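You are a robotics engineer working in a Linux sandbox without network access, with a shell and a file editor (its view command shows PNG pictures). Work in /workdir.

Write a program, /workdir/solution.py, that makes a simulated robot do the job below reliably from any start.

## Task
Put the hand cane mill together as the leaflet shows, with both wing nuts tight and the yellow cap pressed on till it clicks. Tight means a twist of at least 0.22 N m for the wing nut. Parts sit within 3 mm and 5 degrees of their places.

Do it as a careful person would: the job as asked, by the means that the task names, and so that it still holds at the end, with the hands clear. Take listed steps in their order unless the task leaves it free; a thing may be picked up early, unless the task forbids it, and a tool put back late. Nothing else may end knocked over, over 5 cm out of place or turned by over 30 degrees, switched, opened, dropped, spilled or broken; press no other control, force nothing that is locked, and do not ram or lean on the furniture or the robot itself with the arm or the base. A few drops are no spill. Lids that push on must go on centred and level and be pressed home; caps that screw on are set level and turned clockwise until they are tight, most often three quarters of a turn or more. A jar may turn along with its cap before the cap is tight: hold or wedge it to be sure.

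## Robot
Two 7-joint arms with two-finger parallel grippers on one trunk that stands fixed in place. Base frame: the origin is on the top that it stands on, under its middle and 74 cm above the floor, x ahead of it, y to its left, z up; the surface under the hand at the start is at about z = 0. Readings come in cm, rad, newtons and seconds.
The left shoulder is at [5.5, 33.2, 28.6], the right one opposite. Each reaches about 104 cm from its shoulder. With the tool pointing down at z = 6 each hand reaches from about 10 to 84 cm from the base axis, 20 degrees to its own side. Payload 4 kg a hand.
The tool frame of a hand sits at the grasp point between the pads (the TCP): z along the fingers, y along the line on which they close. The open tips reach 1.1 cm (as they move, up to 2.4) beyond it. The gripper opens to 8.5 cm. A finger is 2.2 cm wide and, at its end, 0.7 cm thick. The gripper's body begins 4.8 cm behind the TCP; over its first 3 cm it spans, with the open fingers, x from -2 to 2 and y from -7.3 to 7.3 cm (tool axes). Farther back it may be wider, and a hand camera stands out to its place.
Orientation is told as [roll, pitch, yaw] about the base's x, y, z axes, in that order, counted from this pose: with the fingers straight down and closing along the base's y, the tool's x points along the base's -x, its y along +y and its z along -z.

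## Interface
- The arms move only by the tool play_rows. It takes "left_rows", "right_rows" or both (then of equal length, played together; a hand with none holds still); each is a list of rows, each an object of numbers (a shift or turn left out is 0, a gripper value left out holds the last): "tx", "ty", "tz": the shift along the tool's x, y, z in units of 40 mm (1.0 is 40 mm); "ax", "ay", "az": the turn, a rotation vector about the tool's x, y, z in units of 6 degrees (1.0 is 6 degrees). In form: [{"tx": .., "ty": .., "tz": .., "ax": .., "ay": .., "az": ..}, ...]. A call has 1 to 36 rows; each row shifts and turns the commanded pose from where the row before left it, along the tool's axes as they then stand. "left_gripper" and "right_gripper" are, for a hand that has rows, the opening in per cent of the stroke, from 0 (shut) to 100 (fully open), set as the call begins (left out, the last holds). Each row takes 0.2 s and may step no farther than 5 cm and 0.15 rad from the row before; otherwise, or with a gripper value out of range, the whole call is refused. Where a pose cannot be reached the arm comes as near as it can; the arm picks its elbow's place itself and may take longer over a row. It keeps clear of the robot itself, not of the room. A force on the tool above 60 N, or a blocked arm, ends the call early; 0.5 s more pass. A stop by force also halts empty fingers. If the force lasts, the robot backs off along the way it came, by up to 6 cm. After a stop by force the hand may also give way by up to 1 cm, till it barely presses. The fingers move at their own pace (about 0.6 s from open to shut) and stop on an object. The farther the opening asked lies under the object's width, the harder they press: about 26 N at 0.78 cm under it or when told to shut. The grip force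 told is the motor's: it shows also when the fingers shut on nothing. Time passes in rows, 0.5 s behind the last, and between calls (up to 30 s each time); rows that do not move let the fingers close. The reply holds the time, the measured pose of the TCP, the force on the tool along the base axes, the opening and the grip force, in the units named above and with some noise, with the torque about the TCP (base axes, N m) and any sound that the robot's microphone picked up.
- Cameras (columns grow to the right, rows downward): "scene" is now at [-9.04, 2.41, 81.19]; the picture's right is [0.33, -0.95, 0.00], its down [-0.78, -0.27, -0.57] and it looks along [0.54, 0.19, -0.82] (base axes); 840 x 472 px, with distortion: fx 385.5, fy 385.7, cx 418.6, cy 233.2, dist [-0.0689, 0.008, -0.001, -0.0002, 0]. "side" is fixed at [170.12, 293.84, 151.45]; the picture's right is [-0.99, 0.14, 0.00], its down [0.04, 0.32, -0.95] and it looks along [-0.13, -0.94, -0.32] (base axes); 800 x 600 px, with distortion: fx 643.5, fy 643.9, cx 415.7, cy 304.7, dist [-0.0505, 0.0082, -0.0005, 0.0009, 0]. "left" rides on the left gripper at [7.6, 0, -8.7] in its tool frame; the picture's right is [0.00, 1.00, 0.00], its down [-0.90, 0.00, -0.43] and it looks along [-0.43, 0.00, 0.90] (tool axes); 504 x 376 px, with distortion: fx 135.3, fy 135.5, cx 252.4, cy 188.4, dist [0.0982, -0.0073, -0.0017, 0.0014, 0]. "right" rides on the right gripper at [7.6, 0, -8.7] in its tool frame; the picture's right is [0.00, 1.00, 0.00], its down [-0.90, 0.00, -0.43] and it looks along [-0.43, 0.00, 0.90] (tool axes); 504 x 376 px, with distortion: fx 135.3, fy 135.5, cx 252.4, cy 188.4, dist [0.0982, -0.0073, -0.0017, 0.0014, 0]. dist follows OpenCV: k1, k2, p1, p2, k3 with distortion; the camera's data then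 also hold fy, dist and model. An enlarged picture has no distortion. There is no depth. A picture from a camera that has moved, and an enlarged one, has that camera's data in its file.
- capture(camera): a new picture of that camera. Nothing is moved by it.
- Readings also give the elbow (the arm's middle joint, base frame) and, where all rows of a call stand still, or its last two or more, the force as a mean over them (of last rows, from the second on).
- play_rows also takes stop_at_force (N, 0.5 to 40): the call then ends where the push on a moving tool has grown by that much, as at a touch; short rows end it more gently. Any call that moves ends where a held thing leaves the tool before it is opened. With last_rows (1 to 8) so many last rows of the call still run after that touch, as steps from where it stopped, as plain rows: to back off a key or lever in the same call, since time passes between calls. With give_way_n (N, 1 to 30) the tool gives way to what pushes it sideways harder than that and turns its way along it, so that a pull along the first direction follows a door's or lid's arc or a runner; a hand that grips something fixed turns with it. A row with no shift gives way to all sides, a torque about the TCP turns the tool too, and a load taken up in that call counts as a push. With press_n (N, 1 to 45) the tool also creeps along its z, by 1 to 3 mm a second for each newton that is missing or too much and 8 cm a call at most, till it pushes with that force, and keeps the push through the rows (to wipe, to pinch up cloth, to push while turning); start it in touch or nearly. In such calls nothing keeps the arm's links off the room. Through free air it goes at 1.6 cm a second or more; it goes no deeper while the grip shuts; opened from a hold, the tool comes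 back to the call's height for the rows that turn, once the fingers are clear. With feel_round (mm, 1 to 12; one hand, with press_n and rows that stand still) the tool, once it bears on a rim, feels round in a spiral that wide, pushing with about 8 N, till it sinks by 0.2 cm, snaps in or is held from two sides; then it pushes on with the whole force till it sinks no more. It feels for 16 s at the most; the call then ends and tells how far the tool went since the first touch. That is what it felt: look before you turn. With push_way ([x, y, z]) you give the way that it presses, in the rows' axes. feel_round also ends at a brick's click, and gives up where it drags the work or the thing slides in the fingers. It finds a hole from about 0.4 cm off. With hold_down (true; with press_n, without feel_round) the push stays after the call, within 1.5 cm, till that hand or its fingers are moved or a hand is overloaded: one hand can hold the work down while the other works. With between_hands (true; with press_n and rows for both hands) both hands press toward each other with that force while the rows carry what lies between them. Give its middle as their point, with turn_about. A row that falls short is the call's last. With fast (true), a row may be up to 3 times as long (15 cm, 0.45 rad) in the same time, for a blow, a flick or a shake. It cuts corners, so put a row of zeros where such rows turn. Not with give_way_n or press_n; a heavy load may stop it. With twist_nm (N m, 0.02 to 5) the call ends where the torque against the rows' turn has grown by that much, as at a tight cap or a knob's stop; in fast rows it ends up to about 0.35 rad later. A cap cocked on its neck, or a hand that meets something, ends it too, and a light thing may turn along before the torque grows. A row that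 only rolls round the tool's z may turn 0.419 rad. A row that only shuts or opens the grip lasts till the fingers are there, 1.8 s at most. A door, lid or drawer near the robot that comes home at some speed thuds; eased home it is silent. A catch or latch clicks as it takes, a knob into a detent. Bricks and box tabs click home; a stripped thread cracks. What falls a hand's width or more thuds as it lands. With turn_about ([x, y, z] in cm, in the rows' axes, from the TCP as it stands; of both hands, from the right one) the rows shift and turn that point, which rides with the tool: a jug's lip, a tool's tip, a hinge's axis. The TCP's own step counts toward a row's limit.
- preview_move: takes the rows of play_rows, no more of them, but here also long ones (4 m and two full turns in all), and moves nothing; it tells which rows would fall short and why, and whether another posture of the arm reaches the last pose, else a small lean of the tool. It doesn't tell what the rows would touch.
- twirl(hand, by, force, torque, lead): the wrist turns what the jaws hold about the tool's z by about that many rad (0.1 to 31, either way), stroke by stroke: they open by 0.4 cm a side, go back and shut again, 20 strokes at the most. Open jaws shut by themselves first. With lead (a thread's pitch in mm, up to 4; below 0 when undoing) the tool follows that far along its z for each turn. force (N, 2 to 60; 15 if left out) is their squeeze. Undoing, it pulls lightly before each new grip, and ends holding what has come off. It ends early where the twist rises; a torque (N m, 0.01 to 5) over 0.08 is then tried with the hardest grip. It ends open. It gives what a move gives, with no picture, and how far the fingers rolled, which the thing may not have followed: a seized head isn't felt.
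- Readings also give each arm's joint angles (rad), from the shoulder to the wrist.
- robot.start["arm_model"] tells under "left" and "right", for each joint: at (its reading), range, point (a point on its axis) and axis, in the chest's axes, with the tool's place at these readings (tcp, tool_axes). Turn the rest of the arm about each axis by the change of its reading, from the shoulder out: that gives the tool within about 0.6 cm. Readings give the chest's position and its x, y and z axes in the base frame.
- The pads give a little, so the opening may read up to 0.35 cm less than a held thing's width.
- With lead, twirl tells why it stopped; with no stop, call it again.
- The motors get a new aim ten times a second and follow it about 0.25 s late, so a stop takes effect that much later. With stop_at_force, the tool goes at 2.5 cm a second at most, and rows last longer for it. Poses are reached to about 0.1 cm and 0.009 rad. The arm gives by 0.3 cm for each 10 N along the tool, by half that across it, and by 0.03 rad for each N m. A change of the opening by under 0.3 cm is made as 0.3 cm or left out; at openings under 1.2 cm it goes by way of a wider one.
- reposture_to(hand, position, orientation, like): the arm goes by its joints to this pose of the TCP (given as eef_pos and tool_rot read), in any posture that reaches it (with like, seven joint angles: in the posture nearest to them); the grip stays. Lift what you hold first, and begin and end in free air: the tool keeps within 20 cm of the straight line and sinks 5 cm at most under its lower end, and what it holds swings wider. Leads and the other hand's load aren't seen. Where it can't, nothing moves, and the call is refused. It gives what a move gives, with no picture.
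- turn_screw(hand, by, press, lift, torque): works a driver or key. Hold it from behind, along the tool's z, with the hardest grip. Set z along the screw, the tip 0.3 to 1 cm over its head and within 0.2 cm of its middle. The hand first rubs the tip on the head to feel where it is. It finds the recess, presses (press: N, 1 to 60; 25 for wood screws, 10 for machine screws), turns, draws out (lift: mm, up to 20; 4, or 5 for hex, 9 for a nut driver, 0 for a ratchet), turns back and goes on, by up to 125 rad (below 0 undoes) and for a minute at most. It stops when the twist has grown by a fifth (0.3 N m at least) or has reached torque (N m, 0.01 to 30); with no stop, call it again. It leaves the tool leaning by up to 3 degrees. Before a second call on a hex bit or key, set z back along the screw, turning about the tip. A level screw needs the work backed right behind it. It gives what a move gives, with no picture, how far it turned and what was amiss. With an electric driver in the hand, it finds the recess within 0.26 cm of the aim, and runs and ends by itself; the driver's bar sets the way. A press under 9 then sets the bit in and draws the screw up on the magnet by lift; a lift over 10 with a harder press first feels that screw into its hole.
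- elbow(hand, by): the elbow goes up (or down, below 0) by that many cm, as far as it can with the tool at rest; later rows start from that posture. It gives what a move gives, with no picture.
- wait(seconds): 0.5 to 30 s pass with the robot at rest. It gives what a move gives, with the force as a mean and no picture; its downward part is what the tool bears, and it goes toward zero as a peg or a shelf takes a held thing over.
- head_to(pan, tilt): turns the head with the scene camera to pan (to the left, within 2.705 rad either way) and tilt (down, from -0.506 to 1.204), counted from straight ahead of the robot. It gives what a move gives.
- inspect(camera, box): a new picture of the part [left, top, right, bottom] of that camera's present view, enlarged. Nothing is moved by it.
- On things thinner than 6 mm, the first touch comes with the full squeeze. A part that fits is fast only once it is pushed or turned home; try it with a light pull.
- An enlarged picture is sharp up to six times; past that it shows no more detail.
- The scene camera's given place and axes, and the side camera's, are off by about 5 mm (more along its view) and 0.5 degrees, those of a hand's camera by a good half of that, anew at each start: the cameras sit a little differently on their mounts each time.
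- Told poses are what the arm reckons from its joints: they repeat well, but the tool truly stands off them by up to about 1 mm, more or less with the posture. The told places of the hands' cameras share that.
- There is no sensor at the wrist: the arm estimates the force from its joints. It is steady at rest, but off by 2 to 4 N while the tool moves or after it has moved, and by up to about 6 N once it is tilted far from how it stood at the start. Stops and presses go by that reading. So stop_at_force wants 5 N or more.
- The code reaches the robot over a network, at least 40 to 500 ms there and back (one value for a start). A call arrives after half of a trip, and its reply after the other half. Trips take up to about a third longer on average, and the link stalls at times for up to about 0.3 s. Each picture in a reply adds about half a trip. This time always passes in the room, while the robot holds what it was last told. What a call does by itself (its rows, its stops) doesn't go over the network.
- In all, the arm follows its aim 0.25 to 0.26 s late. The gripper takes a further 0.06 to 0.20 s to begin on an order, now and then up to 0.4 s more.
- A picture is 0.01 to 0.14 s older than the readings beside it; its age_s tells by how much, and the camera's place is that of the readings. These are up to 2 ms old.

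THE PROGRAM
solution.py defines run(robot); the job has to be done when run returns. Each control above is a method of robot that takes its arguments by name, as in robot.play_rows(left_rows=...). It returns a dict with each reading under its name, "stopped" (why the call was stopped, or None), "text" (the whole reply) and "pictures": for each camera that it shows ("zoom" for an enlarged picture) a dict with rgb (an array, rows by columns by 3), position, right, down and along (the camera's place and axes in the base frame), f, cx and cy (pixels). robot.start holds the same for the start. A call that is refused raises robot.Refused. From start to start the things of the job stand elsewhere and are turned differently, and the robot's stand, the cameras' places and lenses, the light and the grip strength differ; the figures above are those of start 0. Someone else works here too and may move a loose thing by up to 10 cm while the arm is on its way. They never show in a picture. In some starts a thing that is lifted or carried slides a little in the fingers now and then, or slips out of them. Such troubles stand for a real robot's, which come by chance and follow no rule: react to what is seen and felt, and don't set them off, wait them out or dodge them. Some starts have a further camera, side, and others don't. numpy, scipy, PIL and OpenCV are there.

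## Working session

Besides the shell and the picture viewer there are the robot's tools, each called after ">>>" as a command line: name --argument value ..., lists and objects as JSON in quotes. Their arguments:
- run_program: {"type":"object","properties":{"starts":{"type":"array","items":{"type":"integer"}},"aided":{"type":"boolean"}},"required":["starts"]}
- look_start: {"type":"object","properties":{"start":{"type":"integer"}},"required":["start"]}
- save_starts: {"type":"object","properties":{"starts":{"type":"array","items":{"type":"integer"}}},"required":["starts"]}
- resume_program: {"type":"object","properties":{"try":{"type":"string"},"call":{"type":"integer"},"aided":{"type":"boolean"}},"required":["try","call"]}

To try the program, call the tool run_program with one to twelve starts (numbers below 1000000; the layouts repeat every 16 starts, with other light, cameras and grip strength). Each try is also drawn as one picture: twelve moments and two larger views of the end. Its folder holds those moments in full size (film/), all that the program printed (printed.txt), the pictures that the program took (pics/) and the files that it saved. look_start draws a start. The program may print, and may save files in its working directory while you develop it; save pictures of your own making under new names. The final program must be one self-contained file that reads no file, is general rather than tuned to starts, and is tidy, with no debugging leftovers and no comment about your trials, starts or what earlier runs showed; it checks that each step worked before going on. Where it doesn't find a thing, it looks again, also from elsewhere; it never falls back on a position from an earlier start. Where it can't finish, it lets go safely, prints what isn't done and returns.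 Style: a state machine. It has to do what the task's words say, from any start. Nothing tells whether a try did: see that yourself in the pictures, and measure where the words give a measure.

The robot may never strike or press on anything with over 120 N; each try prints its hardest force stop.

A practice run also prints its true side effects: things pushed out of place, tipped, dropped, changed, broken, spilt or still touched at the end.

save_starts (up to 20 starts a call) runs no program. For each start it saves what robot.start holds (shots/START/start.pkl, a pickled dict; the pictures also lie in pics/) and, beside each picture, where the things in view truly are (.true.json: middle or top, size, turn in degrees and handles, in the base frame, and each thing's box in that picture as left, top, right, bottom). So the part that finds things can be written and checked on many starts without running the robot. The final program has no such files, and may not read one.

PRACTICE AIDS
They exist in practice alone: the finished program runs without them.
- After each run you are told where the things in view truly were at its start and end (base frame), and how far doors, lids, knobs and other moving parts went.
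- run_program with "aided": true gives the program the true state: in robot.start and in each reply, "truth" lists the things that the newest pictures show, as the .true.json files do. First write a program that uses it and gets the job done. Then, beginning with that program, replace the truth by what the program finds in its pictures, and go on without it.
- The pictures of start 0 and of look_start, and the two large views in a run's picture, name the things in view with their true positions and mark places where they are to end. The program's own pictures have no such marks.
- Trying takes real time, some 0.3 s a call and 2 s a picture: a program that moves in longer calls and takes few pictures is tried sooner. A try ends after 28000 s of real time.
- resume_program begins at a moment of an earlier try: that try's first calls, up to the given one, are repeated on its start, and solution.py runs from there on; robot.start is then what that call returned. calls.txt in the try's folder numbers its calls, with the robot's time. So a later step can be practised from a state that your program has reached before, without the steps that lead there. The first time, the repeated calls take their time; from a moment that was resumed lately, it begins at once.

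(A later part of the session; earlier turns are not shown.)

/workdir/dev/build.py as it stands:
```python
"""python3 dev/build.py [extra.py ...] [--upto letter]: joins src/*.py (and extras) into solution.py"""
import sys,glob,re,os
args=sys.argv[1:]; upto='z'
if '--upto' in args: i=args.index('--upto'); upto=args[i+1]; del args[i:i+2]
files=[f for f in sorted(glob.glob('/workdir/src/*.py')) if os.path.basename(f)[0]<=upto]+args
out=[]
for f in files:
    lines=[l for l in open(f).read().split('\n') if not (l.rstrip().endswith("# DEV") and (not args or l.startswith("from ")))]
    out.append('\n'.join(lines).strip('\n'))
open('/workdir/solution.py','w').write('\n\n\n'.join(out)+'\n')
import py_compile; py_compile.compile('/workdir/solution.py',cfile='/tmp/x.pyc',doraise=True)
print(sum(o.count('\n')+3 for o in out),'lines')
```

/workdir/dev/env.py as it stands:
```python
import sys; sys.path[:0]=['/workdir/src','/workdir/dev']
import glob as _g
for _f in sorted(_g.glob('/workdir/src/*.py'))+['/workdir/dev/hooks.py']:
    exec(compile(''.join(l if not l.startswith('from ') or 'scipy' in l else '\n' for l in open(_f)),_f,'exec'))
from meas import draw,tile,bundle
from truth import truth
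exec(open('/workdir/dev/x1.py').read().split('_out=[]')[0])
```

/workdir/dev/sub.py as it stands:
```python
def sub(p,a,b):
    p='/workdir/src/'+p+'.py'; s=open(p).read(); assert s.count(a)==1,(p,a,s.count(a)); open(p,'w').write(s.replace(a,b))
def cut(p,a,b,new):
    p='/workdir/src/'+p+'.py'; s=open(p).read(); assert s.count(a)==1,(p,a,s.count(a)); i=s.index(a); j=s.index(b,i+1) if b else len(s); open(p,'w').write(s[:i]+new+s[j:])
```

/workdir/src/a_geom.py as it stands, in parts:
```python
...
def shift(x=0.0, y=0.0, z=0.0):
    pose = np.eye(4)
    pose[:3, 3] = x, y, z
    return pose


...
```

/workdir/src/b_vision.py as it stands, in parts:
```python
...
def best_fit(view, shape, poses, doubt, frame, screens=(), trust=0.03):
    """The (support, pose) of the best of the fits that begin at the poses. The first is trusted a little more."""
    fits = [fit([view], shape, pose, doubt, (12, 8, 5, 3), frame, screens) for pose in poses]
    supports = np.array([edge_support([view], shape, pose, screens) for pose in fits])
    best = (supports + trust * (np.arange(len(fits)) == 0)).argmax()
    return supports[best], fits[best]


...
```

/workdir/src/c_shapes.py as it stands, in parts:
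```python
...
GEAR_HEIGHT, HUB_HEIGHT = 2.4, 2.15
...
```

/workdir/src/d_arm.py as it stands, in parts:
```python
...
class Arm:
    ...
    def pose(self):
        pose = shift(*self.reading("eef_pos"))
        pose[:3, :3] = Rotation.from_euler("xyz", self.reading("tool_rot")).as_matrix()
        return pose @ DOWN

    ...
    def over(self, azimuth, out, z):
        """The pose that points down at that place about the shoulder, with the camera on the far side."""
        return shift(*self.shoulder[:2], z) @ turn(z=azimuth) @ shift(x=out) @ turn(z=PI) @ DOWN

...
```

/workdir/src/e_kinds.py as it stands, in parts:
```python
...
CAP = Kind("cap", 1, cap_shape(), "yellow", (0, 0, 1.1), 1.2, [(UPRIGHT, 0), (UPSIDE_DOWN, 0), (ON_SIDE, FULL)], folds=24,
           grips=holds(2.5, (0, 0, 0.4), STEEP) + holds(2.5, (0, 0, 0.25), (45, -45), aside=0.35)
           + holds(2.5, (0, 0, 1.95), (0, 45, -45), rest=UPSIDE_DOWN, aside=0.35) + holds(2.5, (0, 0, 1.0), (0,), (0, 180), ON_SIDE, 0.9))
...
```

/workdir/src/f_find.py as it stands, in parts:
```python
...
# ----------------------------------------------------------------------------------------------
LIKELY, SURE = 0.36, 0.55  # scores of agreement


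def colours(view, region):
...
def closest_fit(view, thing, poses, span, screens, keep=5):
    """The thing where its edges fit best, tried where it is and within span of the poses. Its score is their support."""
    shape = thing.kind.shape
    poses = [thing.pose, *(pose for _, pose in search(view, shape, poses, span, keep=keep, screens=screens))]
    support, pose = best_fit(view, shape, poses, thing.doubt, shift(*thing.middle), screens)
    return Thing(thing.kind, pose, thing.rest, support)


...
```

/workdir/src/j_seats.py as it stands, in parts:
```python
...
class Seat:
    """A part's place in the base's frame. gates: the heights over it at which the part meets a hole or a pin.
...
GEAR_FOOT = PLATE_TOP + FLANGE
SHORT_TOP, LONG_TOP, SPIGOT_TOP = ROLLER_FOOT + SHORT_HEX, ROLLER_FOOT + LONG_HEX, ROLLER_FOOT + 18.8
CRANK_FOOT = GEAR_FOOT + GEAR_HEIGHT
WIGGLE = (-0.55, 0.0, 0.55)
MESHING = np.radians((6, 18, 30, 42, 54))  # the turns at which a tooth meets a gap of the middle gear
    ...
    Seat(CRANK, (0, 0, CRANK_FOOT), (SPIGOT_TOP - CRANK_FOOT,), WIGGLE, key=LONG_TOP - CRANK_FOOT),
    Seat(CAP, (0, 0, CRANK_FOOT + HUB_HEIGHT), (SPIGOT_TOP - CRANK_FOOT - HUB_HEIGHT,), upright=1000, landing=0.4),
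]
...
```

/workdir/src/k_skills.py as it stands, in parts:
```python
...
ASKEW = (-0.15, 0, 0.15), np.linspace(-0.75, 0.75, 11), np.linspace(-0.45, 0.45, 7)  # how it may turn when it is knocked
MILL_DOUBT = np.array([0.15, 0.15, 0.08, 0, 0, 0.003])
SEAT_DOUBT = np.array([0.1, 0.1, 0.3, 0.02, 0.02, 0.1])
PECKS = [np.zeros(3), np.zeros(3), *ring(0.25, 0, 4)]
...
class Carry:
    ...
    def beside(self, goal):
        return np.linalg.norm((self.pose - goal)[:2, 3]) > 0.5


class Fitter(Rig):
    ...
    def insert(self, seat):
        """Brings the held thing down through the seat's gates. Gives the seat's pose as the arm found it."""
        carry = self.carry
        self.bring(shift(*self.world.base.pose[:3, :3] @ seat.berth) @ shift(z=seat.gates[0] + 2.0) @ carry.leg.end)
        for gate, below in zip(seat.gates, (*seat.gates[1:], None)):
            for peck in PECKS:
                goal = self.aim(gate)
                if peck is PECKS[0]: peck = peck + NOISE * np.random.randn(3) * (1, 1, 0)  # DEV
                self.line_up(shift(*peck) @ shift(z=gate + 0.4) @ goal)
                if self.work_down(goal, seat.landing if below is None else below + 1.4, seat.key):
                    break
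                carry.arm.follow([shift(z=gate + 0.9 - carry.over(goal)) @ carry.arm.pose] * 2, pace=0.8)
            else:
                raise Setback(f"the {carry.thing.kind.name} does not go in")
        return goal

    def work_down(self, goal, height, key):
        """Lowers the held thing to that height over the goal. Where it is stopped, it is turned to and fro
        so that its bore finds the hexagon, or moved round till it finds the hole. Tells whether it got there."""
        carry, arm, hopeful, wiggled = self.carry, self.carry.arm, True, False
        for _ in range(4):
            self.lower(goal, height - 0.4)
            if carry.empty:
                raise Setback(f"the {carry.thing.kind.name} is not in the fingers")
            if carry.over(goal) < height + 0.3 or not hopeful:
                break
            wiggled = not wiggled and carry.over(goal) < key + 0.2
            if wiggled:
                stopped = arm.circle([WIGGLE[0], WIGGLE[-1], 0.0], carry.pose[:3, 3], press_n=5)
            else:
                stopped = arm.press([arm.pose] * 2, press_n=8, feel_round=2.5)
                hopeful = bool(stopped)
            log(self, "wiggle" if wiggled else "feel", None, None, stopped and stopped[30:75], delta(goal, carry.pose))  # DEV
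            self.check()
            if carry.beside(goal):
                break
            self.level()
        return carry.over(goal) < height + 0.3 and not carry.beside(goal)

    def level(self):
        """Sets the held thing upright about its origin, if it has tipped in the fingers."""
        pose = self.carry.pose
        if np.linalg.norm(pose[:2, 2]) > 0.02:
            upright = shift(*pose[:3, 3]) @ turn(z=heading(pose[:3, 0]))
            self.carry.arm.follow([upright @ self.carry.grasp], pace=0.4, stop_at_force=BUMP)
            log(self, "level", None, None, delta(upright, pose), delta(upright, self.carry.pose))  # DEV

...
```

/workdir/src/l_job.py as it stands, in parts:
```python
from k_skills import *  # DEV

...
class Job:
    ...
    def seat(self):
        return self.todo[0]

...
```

```bash
cd /workdir; cat > /tmp/e.py <<'E'
exec(open('/workdir/dev/sub.py').read())
sub('f_find','''    support, pose = best_fit(view, shape, poses, thing.doubt, shift(*thing.middle), screens)
    return''','''    support, pose = best_fit(view, shape, poses, np.maximum(thing.doubt, (0, 0, DEPTH_DOUBT, 0, 0, 0)), shift(*thing.middle), screens)
    if thing.rest is not None:
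        pose[2, 3] = thing.pose[2, 3]
    return''')
sub('f_find','''LIKELY, SURE = 0.36, 0.55  # scores of agreement
''','''LIKELY, SURE = 0.36, 0.55  # scores of agreement
DEPTH_DOUBT = 0.025  # how far a camera may err about the height of a thing at rest
''')
sub('k_skills','MILL_DOUBT = np.array([0.15, 0.15, 0.08, 0, 0, 0.003])','MILL_DOUBT = np.array([0.15, 0.15, DEPTH_DOUBT, 0, 0, 0.003])')
sub('k_skills','''        """Brings the held thing down through the seat's gates. Gives the seat's pose as the arm found it."""''','''        """Brings the held thing down through the seat's gates, till it is at least so far in that it would
        drop home. Gives the seat's pose as the arm found it."""''')
sub('k_skills','''            for peck in PECKS:
''','''            height = seat.landing if below is None else below + 1.4
            for peck in PECKS:
''')
sub('k_skills','''                if self.work_down(goal, seat.landing if below is None else below + 1.4, seat.key):
                    break
''','''                self.work_down(goal, height, seat.key)
                if carry.over(goal) < max(height + 0.3, min(gate / 2, 0.75)) and not carry.beside(goal):
                    break
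''')
sub('k_skills',''' or moved round till it finds the hole. Tells whether it got there."""''',''' or moved round till it finds the hole."""''')
sub('k_skills','''            self.level()
        return carry.over(goal) < height + 0.3 and not carry.beside(goal)
''','''            self.level()
''')
sub('j_seats','''    Seat(CAP, (0, 0, CRANK_FOOT + HUB_HEIGHT), (SPIGOT_TOP - CRANK_FOOT - HUB_HEIGHT,), upright=1000, landing=0.4),''','''    Seat(CAP, (0, 0, SPIGOT_TOP - CAP_BORE), (CAP_BORE,), upright=1000, landing=0.2),''')
sub('j_seats','''CRANK_FOOT = GEAR_FOOT + GEAR_HEIGHT
''','''CRANK_FOOT, CAP_BORE = GEAR_FOOT + GEAR_HEIGHT, 1.05
''')
E
python3 /tmp/e.py; grep -n "HUB_HEIGHT" src/*.py | cut -c1-120; grep -h " press " runs/05[02]*/log.txt | cut -c1-90; grep -n "def cap_shape" -A5 src/c_shapes.py
```

```text
src/c_shapes.py:16:GEAR_HEIGHT, HUB_HEIGHT = 2.4, 2.15
src/c_shapes.py:78:    shape = Shape().lathe([(1.3, 0), (1.3, HUB_HEIGHT)]).box((1.0, 12.2), (-0.85, 0.85), (1.3, 2.0))
src/c_shapes.py:80:    return shape.outline(ring(0.6, HUB_HEIGHT, 6), UP).outline(ring(0.6, 0, 6), -UP)
741 press ['heard: snap'] 23.30 [.12 -.11 -.69 -.18 -1.1 .10]
656 press ['heard: snap'] 16.90 [.15 -.05 -.69 -.38 -1.1 .00]
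600 press ['heard: snap'] 15.70 [.02 -.03 -.69 .20 -.30 .10]
686 press ['heard: snap'] 27.50 [.16 .01 -.71 .20 -.90 -.00]
689 press ['heard: snap'] 17.20 [-.02 -.01 -.68 -.40 -.50 .00]
632 press ['heard: snap'] 19.70 [.07 -.05 -.74 .21 -.50 -.20]
768 press ['heard: snap'] 10.50 [.02 -.12 -.70 -.00 -.60 -.40]
712 press ['heard: snap'] 21.10 [.04 -.10 -.68 -.14 -.85 -.00]
567 press ['heard: snap'] 17.60 [.09 .01 -.74 -.10 -.90 .10]
742 press ['heard: snap'] 27.50 [.07 -.10 -.70 -.30 -.20 .00]
653 press ['heard: snap'] 12.60 [.00 -.02 -.76 -.10 -.20 -.10]
703 press ['heard: snap'] 21.50 [.08 -.00 -.70 .31 -1.0 .20]
569 press ['heard: snap'] 27.50 [.11 .04 -.75 .20 -.80 .10]
83:def cap_shape():
84-    return Shape().lathe([(1.25, 0), (1.25, 1.9), (0.95, 2.2)]).outline(ring(0.42, 0), -UP)
85-
86-
87-def guide_shape():
88-    shape = Shape().box((-2.5, 2.5), (-1.1, 1.1), (0, 9.0))
```

```bash
cd /workdir && wc -l src/*.py && python3 dev/build.py dev/hooks.py dev/x1.py && python3 -c "import ast;ast.parse(open('solution.py').read())" && timeout 500 python3 dev/t_plan.py 0 4 2>&1 | tail -30
```

```text
   157 src/a_geom.py
   212 src/b_vision.py
   145 src/c_shapes.py
   229 src/d_arm.py
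   139 src/e_kinds.py
   176 src/f_find.py
   142 src/g_world.py
   166 src/h_plan.py
   202 src/i_rig.py
    44 src/j_seats.py
   320 src/k_skills.py
   192 src/l_job.py
  2124 total
2183 lines
0 5s *plat l8.4D(20>20r0); *wing l14.9(40>19r3); shor l6.7(25>65r0); plat l3.2(20>20); wing l6.4(40>55r0); wing l12.2(0>0r1); wing l8.2(47>66r0); gear l3.6(40>40); cap r4.7(20>20r0)
4 3s *wing l19.8(20>13r4); shor l10.6(0>0r1); shor r5.6(45>45r0); plat l2.9(20>20); wing l6.7(40>55r0); wing l8.6(47>66r0)
```

>>> run_program --starts '[56,57,58,59,60,61,62,63]'

```text
start 56: the program ran to its end; ended at 1685 s after 661 calls; force stops 0; side effects: none; picture: runs/053_start56/film.png
truly, at the start (base frame, cm): flanged bush middle [44.2, 8.4, 1.3], turned 131.0 degrees; flanged bush middle [57.0, 6.7, 1.3], turned -16.0 degrees; flanged bush middle [44.0, -18.4, 1.3], turned -79.0 degrees; flanged bush middle [19.7, 21.2, 1.3], turned -118.0 degrees; flanged bush middle [57.4, -26.0, 1.3], turned -153.0 degrees; flanged bush middle [34.1, -30.0, 1.3], turned 95.0 degrees; short-shaft roller middle [30.5, 13.1, 2.6], turned 6.0 degrees; gear middle [45.9, 59.8, 1.2], turned 82.0 degrees; long-shaft roller middle [28.1, 26.0, 9.4], turned -109.0 degrees; gear middle [15.6, 34.4, 1.2], turned -93.0 degrees; short-shaft roller middle [50.7, -7.9, 7.7], turned 138.0 degrees; gear middle [37.0, 62.0, 1.2], turned 42.0 degrees; bearing plate middle [54.4, 25.0, 0.7], turned 92.0 degrees; crank middle [60.7, 70.3, 3.9], turned -104.0 degrees; cane guide middle [34.9, 53.9, 4.5], turned 98.0 degrees; wing nut middle [57.1, 43.3, 0.7], turned -28.0 degrees
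truly, at the end (base frame, cm): flanged bush middle [40.0, 30.6, 15.6], turned -66.0 degrees; flanged bush middle [40.0, 25.0, 4.6], turned 16.0 degrees; flanged bush middle [40.0, 19.5, 4.6], turned 131.0 degrees; flanged bush middle [39.9, 25.0, 15.6], turned -154.0 degrees; flanged bush middle [39.9, 30.6, 4.6], turned 5.0 degrees; short-shaft roller middle [40.0, 30.6, 11.5], turned -57.0 degrees; gear middle [39.9, 25.0, 18.0], turned -140.0 degrees; long-shaft roller middle [39.9, 25.0, 13.2], turned -23.0 degrees; gear middle [40.0, 30.6, 18.0], turned -6.0 degrees; short-shaft roller middle [40.0, 19.5, 11.5], turned -120.0 degrees; gear middle [40.0, 19.5, 18.0], turned -174.0 degrees; bearing plate middle [40.1, 25.0, 14.9], turned -90.0 degrees; crank middle [39.2, 30.6, 22.9], turned 97.0 degrees; cane guide middle [44.5, 22.2, 7.7], turned 90.0 degrees; wing nut middle [40.0, 37.5, 16.8], turned -89.0 degrees; wing nut middle [40.0, 12.5, 16.8], turned 63.0 degrees
The mill is put together.

start 57: the program ran to its end; ended at 1458 s after 615 calls; force stops 0; side effects: none; picture: runs/053_start57/film.png
truly, at the start (base frame, cm): flanged bush middle [62.5, 34.2, 1.3], turned -30.0 degrees; flanged bush middle [49.8, -14.3, 1.3], turned 102.0 degrees; flanged bush middle [21.2, 20.1, 1.3], turned -139.0 degrees; flanged bush middle [61.6, 17.8, 1.3], turned 126.0 degrees; flanged bush middle [54.0, -8.5, 1.3], turned -154.0 degrees; flanged bush middle [18.4, -21.6, 1.3], turned -158.0 degrees; short-shaft roller middle [50.1, 3.8, 2.6], turned 93.0 degrees; gear middle [29.1, 24.9, 1.2], turned 165.0 degrees; long-shaft roller middle [24.3, 8.6, 9.4], turned 34.0 degrees; gear middle [59.2, 44.2, 1.2], turned -12.0 degrees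; short-shaft roller middle [42.6, -3.7, 7.7], turned -89.0 degrees; gear middle [29.8, 74.6, 1.2], turned -78.0 degrees; bearing plate middle [53.3, 21.5, 0.7], turned -84.0 degrees; crank middle [28.6, 47.6, 3.9], turned -71.0 degrees; cane guide middle [41.6, 56.3, 4.5], turned 60.0 degrees; wing nut middle [43.4, 75.9, 0.7], turned 99.0 degrees
truly, at the end (base frame, cm): flanged bush middle [40.0, 25.0, 15.6], turned -22.0 degrees; flanged bush middle [40.0, 30.5, 4.6], turned -33.0 degrees; flanged bush middle [40.0, 19.5, 4.6], turned -113.0 degrees; flanged bush middle [40.0, 24.9, 4.6], turned -114.0 degrees; flanged bush middle [40.0, 30.5, 15.6], turned -83.0 degrees; short-shaft roller middle [40.0, 30.5, 11.5], turned -179.0 degrees; gear middle [40.0, 19.5, 18.0], turned 65.0 degrees; long-shaft roller middle [39.9, 25.0, 13.2], turned 154.0 degrees; gear middle [39.9, 25.1, 18.0], turned 160.0 degrees; short-shaft roller middle [40.0, 19.5, 11.5], turned 1.0 degrees; gear middle [40.0, 30.5, 18.0], turned -6.0 degrees; bearing plate middle [40.0, 24.9, 14.9], turned -90.0 degrees; crank middle [39.6, 30.9, 22.8], turned 94.0 degrees; cane guide middle [44.5, 22.3, 7.7], turned 90.0 degrees; wing nut middle [40.0, 37.5, 16.9], turned -80.0 degrees; wing nut middle [40.0, 12.5, 16.9], turned 69.0 degrees
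The mill is put together.

start 58: the program ran to its end; ended at 1474 s after 637 calls; force stops 0; side effects: none; picture: runs/053_start58/film.png
truly, at the start (base frame, cm): flanged bush middle [53.6, -13.0, 1.3], turned 103.0 degrees; flanged bush middle [54.2, 23.8, 1.3], turned 172.0 degrees; flanged bush middle [47.5, -23.7, 1.3], turned 90.0 degrees; flanged bush middle [33.9, -26.7, 1.3], turned 131.0 degrees; flanged bush middle [58.5, -3.9, 1.3], turned -67.0 degrees; flanged bush middle [60.9, -16.2, 1.3], turned 54.0 degrees; short-shaft roller middle [46.1, -8.9, 7.7], turned -5.0 degrees; gear middle [48.3, 62.6, 1.2], turned -24.0 degrees; long-shaft roller middle [51.0, 1.8, 9.4], turned -8.0 degrees; gear middle [47.8, 44.2, 1.2], turned 76.0 degrees; short-shaft roller middle [50.7, 11.5, 7.7], turned 47.0 degrees; gear middle [57.9, 40.8, 1.2], turned 49.0 degrees; bearing plate middle [22.1, 23.7, 0.7], turned -119.0 degrees; crank middle [31.6, 47.2, 3.9], turned -177.0 degrees; cane guide middle [61.1, 66.7, 4.5], turned -104.0 degrees; wing nut middle [43.3, 51.3, 0.7], turned 9.0 degrees
truly, at the end (base frame, cm): flanged bush middle [39.9, 25.0, 15.6], turned -68.0 degrees; flanged bush middle [40.0, 19.6, 15.6], turned 112.0 degrees; flanged bush middle [40.1, 19.5, 4.6], turned -7.0 degrees; flanged bush middle [40.0, 30.5, 15.6], turned -138.0 degrees; flanged bush middle [40.0, 24.9, 4.6], turned -50.0 degrees; flanged bush middle [40.1, 30.5, 4.6], turned -13.0 degrees; short-shaft roller middle [40.0, 30.5, 11.5], turned 123.0 degrees; gear middle [40.1, 19.5, 18.0], turned 174.0 degrees; long-shaft roller middle [39.9, 25.0, 13.2], turned 92.0 degrees; gear middle [40.0, 30.5, 18.0], turned 114.0 degrees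; short-shaft roller middle [40.1, 19.5, 11.5], turned 121.0 degrees; gear middle [39.8, 25.0, 18.0], turned -82.0 degrees; bearing plate middle [40.0, 25.0, 14.9], turned 90.0 degrees; crank middle [39.6, 30.7, 22.9], turned 92.0 degrees; cane guide middle [44.5, 22.2, 7.7], turned 90.0 degrees; wing nut middle [40.0, 12.5, 16.8], turned -120.0 degrees
The mill is put together.

start 59: the program ran to its end; ended at 1669 s after 712 calls; force stops 0; side effects: none; picture: runs/053_start59/film.png
truly, at the start (base frame, cm): flanged bush middle [40.8, -15.5, 1.3], turned -111.0 degrees; flanged bush middle [30.8, 32.7, 1.3], turned -104.0 degrees; flanged bush middle [36.4, -7.6, 1.3], turned 23.0 degrees; flanged bush middle [37.3, -21.1, 1.3], turned 5.0 degrees; flanged bush middle [40.1, 7.6, 1.3], turned -146.0 degrees; flanged bush middle [26.7, 7.7, 1.3], turned -75.0 degrees; short-shaft roller middle [25.2, -18.5, 2.6], turned 75.0 degrees; gear middle [37.0, 49.1, 1.2], turned 165.0 degrees; long-shaft roller middle [31.7, -7.9, 2.6], turned -126.0 degrees; gear middle [20.0, 63.7, 1.2], turned 154.0 degrees; short-shaft roller middle [6.7, 18.5, 7.7], turned -147.0 degrees; gear middle [24.5, 79.5, 1.2], turned 175.0 degrees; bearing plate middle [36.5, 25.0, 0.7], turned 90.0 degrees; crank middle [20.6, 46.6, 3.9], turned -68.0 degrees; cane guide middle [9.8, 65.7, 4.5], turned 159.0 degrees; wing nut middle [28.4, 45.9, 0.7], turned -78.0 degrees
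truly, at the end (base frame, cm): flanged bush middle [20.0, 19.4, 4.6], turned -18.0 degrees; flanged bush middle [20.1, 30.5, 4.6], turned -113.0 degrees; flanged bush middle [19.8, 25.0, 15.6], turned -65.0 degrees; flanged bush middle [20.0, 24.9, 4.6], turned -22.0 degrees; flanged bush middle [20.1, 30.5, 15.6], turned 158.0 degrees; flanged bush middle [20.0, 19.4, 15.6], turned -45.0 degrees; short-shaft roller middle [20.1, 30.5, 11.5], turned -106.0 degrees; gear middle [20.1, 19.4, 18.0], turned 67.0 degrees; long-shaft roller middle [19.9, 25.0, 13.2], turned 154.0 degrees; gear middle [20.1, 30.5, 18.0], turned 126.0 degrees; short-shaft roller middle [20.1, 19.4, 11.5], turned -104.0 degrees; gear middle [19.8, 25.0, 18.0], turned 158.0 degrees; bearing plate middle [20.0, 24.9, 14.9], turned 90.0 degrees; crank middle [19.3, 30.7, 22.8], turned 94.0 degrees; cane guide middle [24.5, 22.3, 7.7], turned 90.0 degrees; wing nut middle [20.0, 37.5, 16.8], turned 94.0 degrees
The mill is put together.

start 60: the program ran to its end; ended at 1746 s after 738 calls; force stops 0; side effects: none; picture: runs/053_start60/film.png
truly, at the start (base frame, cm): flanged bush middle [29.4, 20.6, 1.3], turned -41.0 degrees; flanged bush middle [20.0, 11.6, 1.3], turned -86.0 degrees; flanged bush middle [54.7, -13.3, 1.3], turned -122.0 degrees; flanged bush middle [59.0, 7.0, 1.3], turned -105.0 degrees; flanged bush middle [49.2, -4.0, 1.3], turned 31.0 degrees; flanged bush middle [33.4, -27.9, 1.3], turned 58.0 degrees; short-shaft roller middle [26.7, 12.9, 2.6], turned 176.0 degrees; gear middle [29.8, 31.2, 1.2], turned -32.0 degrees; long-shaft roller middle [47.5, 4.2, 9.4], turned 77.0 degrees; gear middle [33.3, 47.8, 1.2], turned 96.0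 degrees; short-shaft roller middle [41.5, -9.2, 7.7], turned 120.0 degrees; gear middle [26.7, 67.0, 1.2], turned -91.0 degrees; bearing plate middle [57.2, 27.5, 0.7], turned 85.0 degrees; crank middle [55.5, 68.4, 3.9], turned -68.0 degrees; cane guide middle [41.5, 47.8, 4.5], turned -69.0 degrees; wing nut middle [41.9, 79.2, 0.7], turned 179.0 degrees
truly, at the end (base frame, cm): flanged bush middle [40.1, 30.4, 15.6], turned 11.0 degrees; flanged bush middle [40.1, 19.5, 15.6], turned -147.0 degrees; flanged bush middle [40.1, 19.5, 4.6], turned 68.0 degrees; flanged bush middle [40.1, 24.9, 4.6], turned -114.0 degrees; flanged bush middle [40.1, 24.9, 15.6], turned 70.0 degrees; flanged bush middle [40.1, 30.5, 4.6], turned -20.0 degrees; short-shaft roller middle [40.1, 30.4, 11.5], turned 172.0 degrees; gear middle [40.1, 30.4, 18.0], turned -66.0 degrees; long-shaft roller middle [40.1, 24.9, 13.2], turned -147.0 degrees; gear middle [40.1, 24.9, 18.0], turned 101.0 degrees; short-shaft roller middle [40.1, 19.5, 11.5], turned 178.0 degrees; gear middle [40.1, 19.5, 18.0], turned -174.0 degrees; bearing plate middle [40.1, 24.9, 14.9], turned -90.0 degrees; crank middle [39.9, 30.5, 22.9], turned 93.0 degrees; cane guide middle [44.5, 22.3, 7.7], turned -90.0 degrees; wing nut middle [40.0, 37.5, 16.8], turned -87.0 degrees
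The mill is put together.

start 61: the program ran to its end; ended at 1406 s after 548 calls; force stops 1, the hardest at 60 N; side effects: none; picture: runs/053_start61/film.png
truly, at the start (base frame, cm): flanged bush middle [54.8, 11.6, 1.3], turned 86.0 degrees; flanged bush middle [16.4, 5.5, 1.3], turned -89.0 degrees; flanged bush middle [27.1, 13.8, 1.3], turned 49.0 degrees; flanged bush middle [46.3, -13.3, 1.3], turned -74.0 degrees; flanged bush middle [54.6, -1.9, 1.3], turned -173.0 degrees; flanged bush middle [55.2, -16.4, 1.3], turned 154.0 degrees; short-shaft roller middle [23.5, -33.1, 7.7], turned -30.0 degrees; gear middle [46.8, 66.5, 1.2], turned -164.0 degrees; long-shaft roller middle [51.3, -30.3, 9.4], turned 179.0 degrees; gear middle [18.6, 16.6, 1.2], turned -31.0 degrees; short-shaft roller middle [38.9, -5.4, 2.6], turned -86.0 degrees; gear middle [54.3, 53.7, 1.2], turned 139.0 degrees; bearing plate middle [46.9, 15.0, 0.7], turned 89.0 degrees; crank middle [34.4, 46.4, 3.9], turned -174.0 degrees; cane guide middle [34.8, 61.2, 4.5], turned -53.0 degrees; wing nut middle [34.6, 54.1, 0.7], turned -132.0 degrees
truly, at the end (base frame, cm): flanged bush middle [35.0, 14.5, 4.6], turned 156.0 degrees; flanged bush middle [35.1, 14.5, 15.6], turned -69.0 degrees; flanged bush middle [35.0, 25.5, 15.6], turned 154.0 degrees; flanged bush middle [35.0, 25.5, 4.6], turned 1.0 degrees; flanged bush middle [35.0, 20.1, 4.6], turned -127.0 degrees; flanged bush middle [35.1, 20.1, 15.6], turned -148.0 degrees; short-shaft roller middle [35.0, 14.5, 11.5], turned -150.0 degrees; gear middle [46.8, 66.5, 1.2], turned -164.0 degrees; long-shaft roller middle [35.0, 20.0, 13.2], turned -104.0 degrees; gear middle [18.6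, 16.6, 1.2], turned -31.0 degrees; short-shaft roller middle [35.0, 25.5, 11.5], turned -1.0 degrees; gear middle [54.3, 53.7, 1.2], turned 139.0 degrees; bearing plate middle [35.1, 20.0, 14.9], turned 90.0 degrees; crank middle [34.4, 46.4, 3.9], turned -174.0 degrees; cane guide middle [39.5, 17.3, 7.7], turned 90.0 degrees; wing nut middle [35.0, 7.5, 16.8], turned 31.0 degrees
Not fitted: wing nut, gear, gear, gear, crank, cap

start 62: the program ran to its end; ended at 1468 s after 598 calls; force stops 0; side effects: none; picture: runs/053_start62/film.png
truly, at the start (base frame, cm): flanged bush middle [44.1, -10.8, 1.3], turned -37.0 degrees; flanged bush middle [20.7, -23.4, 1.3], turned 9.0 degrees; flanged bush middle [8.4, 17.5, 1.3], turned 164.0 degrees; flanged bush middle [41.4, 31.6, 1.3], turned -88.0 degrees; flanged bush middle [34.5, -2.7, 1.3], turned 61.0 degrees; flanged bush middle [18.8, 16.3, 1.3], turned -159.0 degrees; short-shaft roller middle [48.1, -2.7, 7.7], turned 19.0 degrees; gear middle [18.9, 26.9, 1.2], turned -131.0 degrees; long-shaft roller middle [36.4, -11.2, 9.4], turned 49.0 degrees; gear middle [39.3, 53.0, 1.2], turned 178.0 degrees; short-shaft roller middle [36.3, -25.3, 7.7], turned -43.0 degrees; gear middle [25.7, 58.9, 1.2], turned 77.0 degrees; bearing plate middle [50.3, 21.2, 0.7], turned 87.0 degrees; crank middle [42.6, 72.0, 3.9], turned -165.0 degrees; cane guide middle [41.5, 40.2, 4.5], turned -7.0 degrees; wing nut middle [44.9, 53.9, 0.7], turned -79.0 degrees
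truly, at the end (base frame, cm): flanged bush middle [30.0, 25.1, 15.6], turned -155.0 degrees; flanged bush middle [30.0, 25.1, 4.6], turned -34.0 degrees; flanged bush middle [30.0, 19.5, 15.6], turned -172.0 degrees; flanged bush middle [30.0, 19.5, 4.6], turned -44.0 degrees; flanged bush middle [30.0, 30.5, 4.6], turned 111.0 degrees; short-shaft roller middle [30.0, 19.5, 11.5], turned 14.0 degrees; gear middle [30.0, 30.5, 18.0], turned 18.0 degrees; long-shaft roller middle [30.0, 25.1, 13.2], turned 95.0 degrees; gear middle [30.0, 25.1, 18.0], turned 43.0 degrees; short-shaft roller middle [30.0, 30.5, 11.5], turned -33.0 degrees; gear middle [30.0, 19.5, 18.0], turned 6.0 degrees; bearing plate middle [30.1, 25.0, 14.9], turned 90.0 degrees; crank middle [29.5, 30.8, 22.9], turned 95.0 degrees; cane guide middle [34.5, 22.2, 7.7], turned -90.0 degrees; wing nut middle [30.0, 37.5, 16.8], turned 94.0 degrees; wing nut middle [30.0, 12.5, 16.9], turned 37.0 degrees
The mill is put together.

start 63: the program ran to its end; ended at 1931 s after 857 calls; force stops 1, the hardest at 84 N; side effects: none; picture: runs/053_start63/film.png
truly, at the start (base frame, cm): flanged bush middle [48.2, -14.5, 1.3], turned 11.0 degrees; flanged bush middle [21.1, 18.5, 1.3], turned -120.0 degrees; flanged bush middle [51.7, -2.4, 1.3], turned -50.0 degrees; flanged bush middle [39.7, -23.3, 1.3], turned 46.0 degrees; flanged bush middle [37.1, 6.6, 1.3], turned -61.0 degrees; flanged bush middle [41.8, 15.0, 1.3], turned -85.0 degrees; short-shaft roller middle [40.3, -10.8, 7.7], turned 62.0 degrees; gear middle [43.5, 55.7, 1.2], turned -152.0 degrees; long-shaft roller middle [12.0, -23.4, 9.4], turned 66.0 degrees; gear middle [18.0, 35.2, 1.2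], turned -135.0 degrees; short-shaft roller middle [12.2, 23.8, 7.7], turned -105.0 degrees; gear middle [17.7, 52.6, 1.2], turned 129.0 degrees; bearing plate middle [48.8, 26.7, 0.7], turned 91.0 degrees; crank middle [22.3, 68.1, 3.9], turned 105.0 degrees; cane guide middle [43.1, 72.2, 4.5], turned -156.0 degrees; wing nut middle [33.8, 66.8, 0.7], turned 43.0 degrees
truly, at the end (base frame, cm): flanged bush middle [30.0, 30.5, 4.6], turned -44.0 degrees; flanged bush middle [29.9, 30.4, 15.6], turned -106.0 degrees; flanged bush middle [30.0, 19.4, 4.6], turned 9.0 degrees; flanged bush middle [30.0, 24.9, 15.6], turned -110.0 degrees; flanged bush middle [30.0, 19.4, 15.6], turned -17.0 degrees; flanged bush middle [29.9, 24.9, 4.6], turned -146.0 degrees; short-shaft roller middle [30.1, 19.4, 11.5], turned 75.0 degrees; gear middle [30.1, 19.4, 18.0], turned 6.0 degrees; long-shaft roller middle [30.0, 24.9, 13.2], turned 91.0 degrees; gear middle [30.0, 24.9, 18.0], turned 38.0 degrees; short-shaft roller middle [29.9, 30.4, 11.5], turned 76.0 degrees; gear middle [29.9, 30.4, 18.0], turned -159.0 degrees; bearing plate middle [29.9, 24.9, 14.9], turned 90.0 degrees; crank middle [29.9, 30.6, 22.9], turned 91.0 degrees; cane guide middle [34.5, 22.2, 7.7], turned 90.0 degrees; wing nut middle [30.0, 12.5, 16.8], turned 60.0 degrees
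The mill is put together.
```

```bash
cd /workdir && cat dev/s.sh; dev/s.sh 053 2>&1 | cut -c1-220 | head -120
```

```text
#!/bin/bash
python3 /workdir/dev/sum.py "$@" | sed -E 's/\[[0-9]+ s[0-9]+\] (left|right) arm was stopped[^;]*; //g; s/stopped in row ([0-9]+) \((left|right) hand\): the held thing[^;]*/SLIP r\1/g; s/\[[0-9]+ s[0-9]+\] heard: thud; //g; s/\[[0-9]+ s[0-9]+\] twisted; //g'
053_start56 calls 659 t1628.40: [466 s12] feel>.77; [607 s16] feel>.01; [659 s17] The mill is put together.
053_start57 calls 613 t1412.30: [177 s6] feel>.15; [220 s7] feel>-.03; [262 s9] feel>-.07; [576 s16] feel>.06; [613 s17] The mill is put together.
053_start58 calls 635 t1419.70: [119 s3] feel>-.07; [198 s7] feel>-.01; [269 s11] SLIP r4; [301 s11] SLIP r1; [635 s17] The mill is put together.
053_start59 calls 710 t1607.70: [136 s3] feel>-.03; [242 s7] SLIP r4; [242 s7] plate does not lift freely; [248 s7] plate is not where it was; [298 s8] feel>-.11; [350 s10] SLIP r4; [512 s12] SLIP r3; [512 s12] wing nut 
053_start60 calls 736 t1695.00: [1 sNone] twisted; [122 s3] feel>-.15; [152 s5] SLIP r4; [152 s5] short roller is not in fingers; [248 s7] feel>-.23; [256 s8] bush is not where it was; [363 s11] SLIP r14; [369 s11] wing 
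053_start61 calls 546 t1365.50: [235 s7] feel>-.04; [414 s12] SLIP r1; [414 s12] wing nut is not in fingers; [428 s12] wing nut has turned in fingers; [431 s12] SLIP r23; [463 s12] SLIP r17; [512 s12] heard: thud, thud; 
053_start62 calls 596 t1420.80: [6 sNone] twisted; [510 s14] SLIP r3; [510 s14] gear is not in fingers; [596 s17] The mill is put together.
053_start63 calls 855 t1876.30: [223 s7] feel>.03; [605 s16] crank has turned in fingers; [612 s16] stopped in row 1 (left hand): the force on the too; [627 s16] SLIP r4; [657 s16] SLIP r7; [702 s16] feel>.29; [712 s16] 
```

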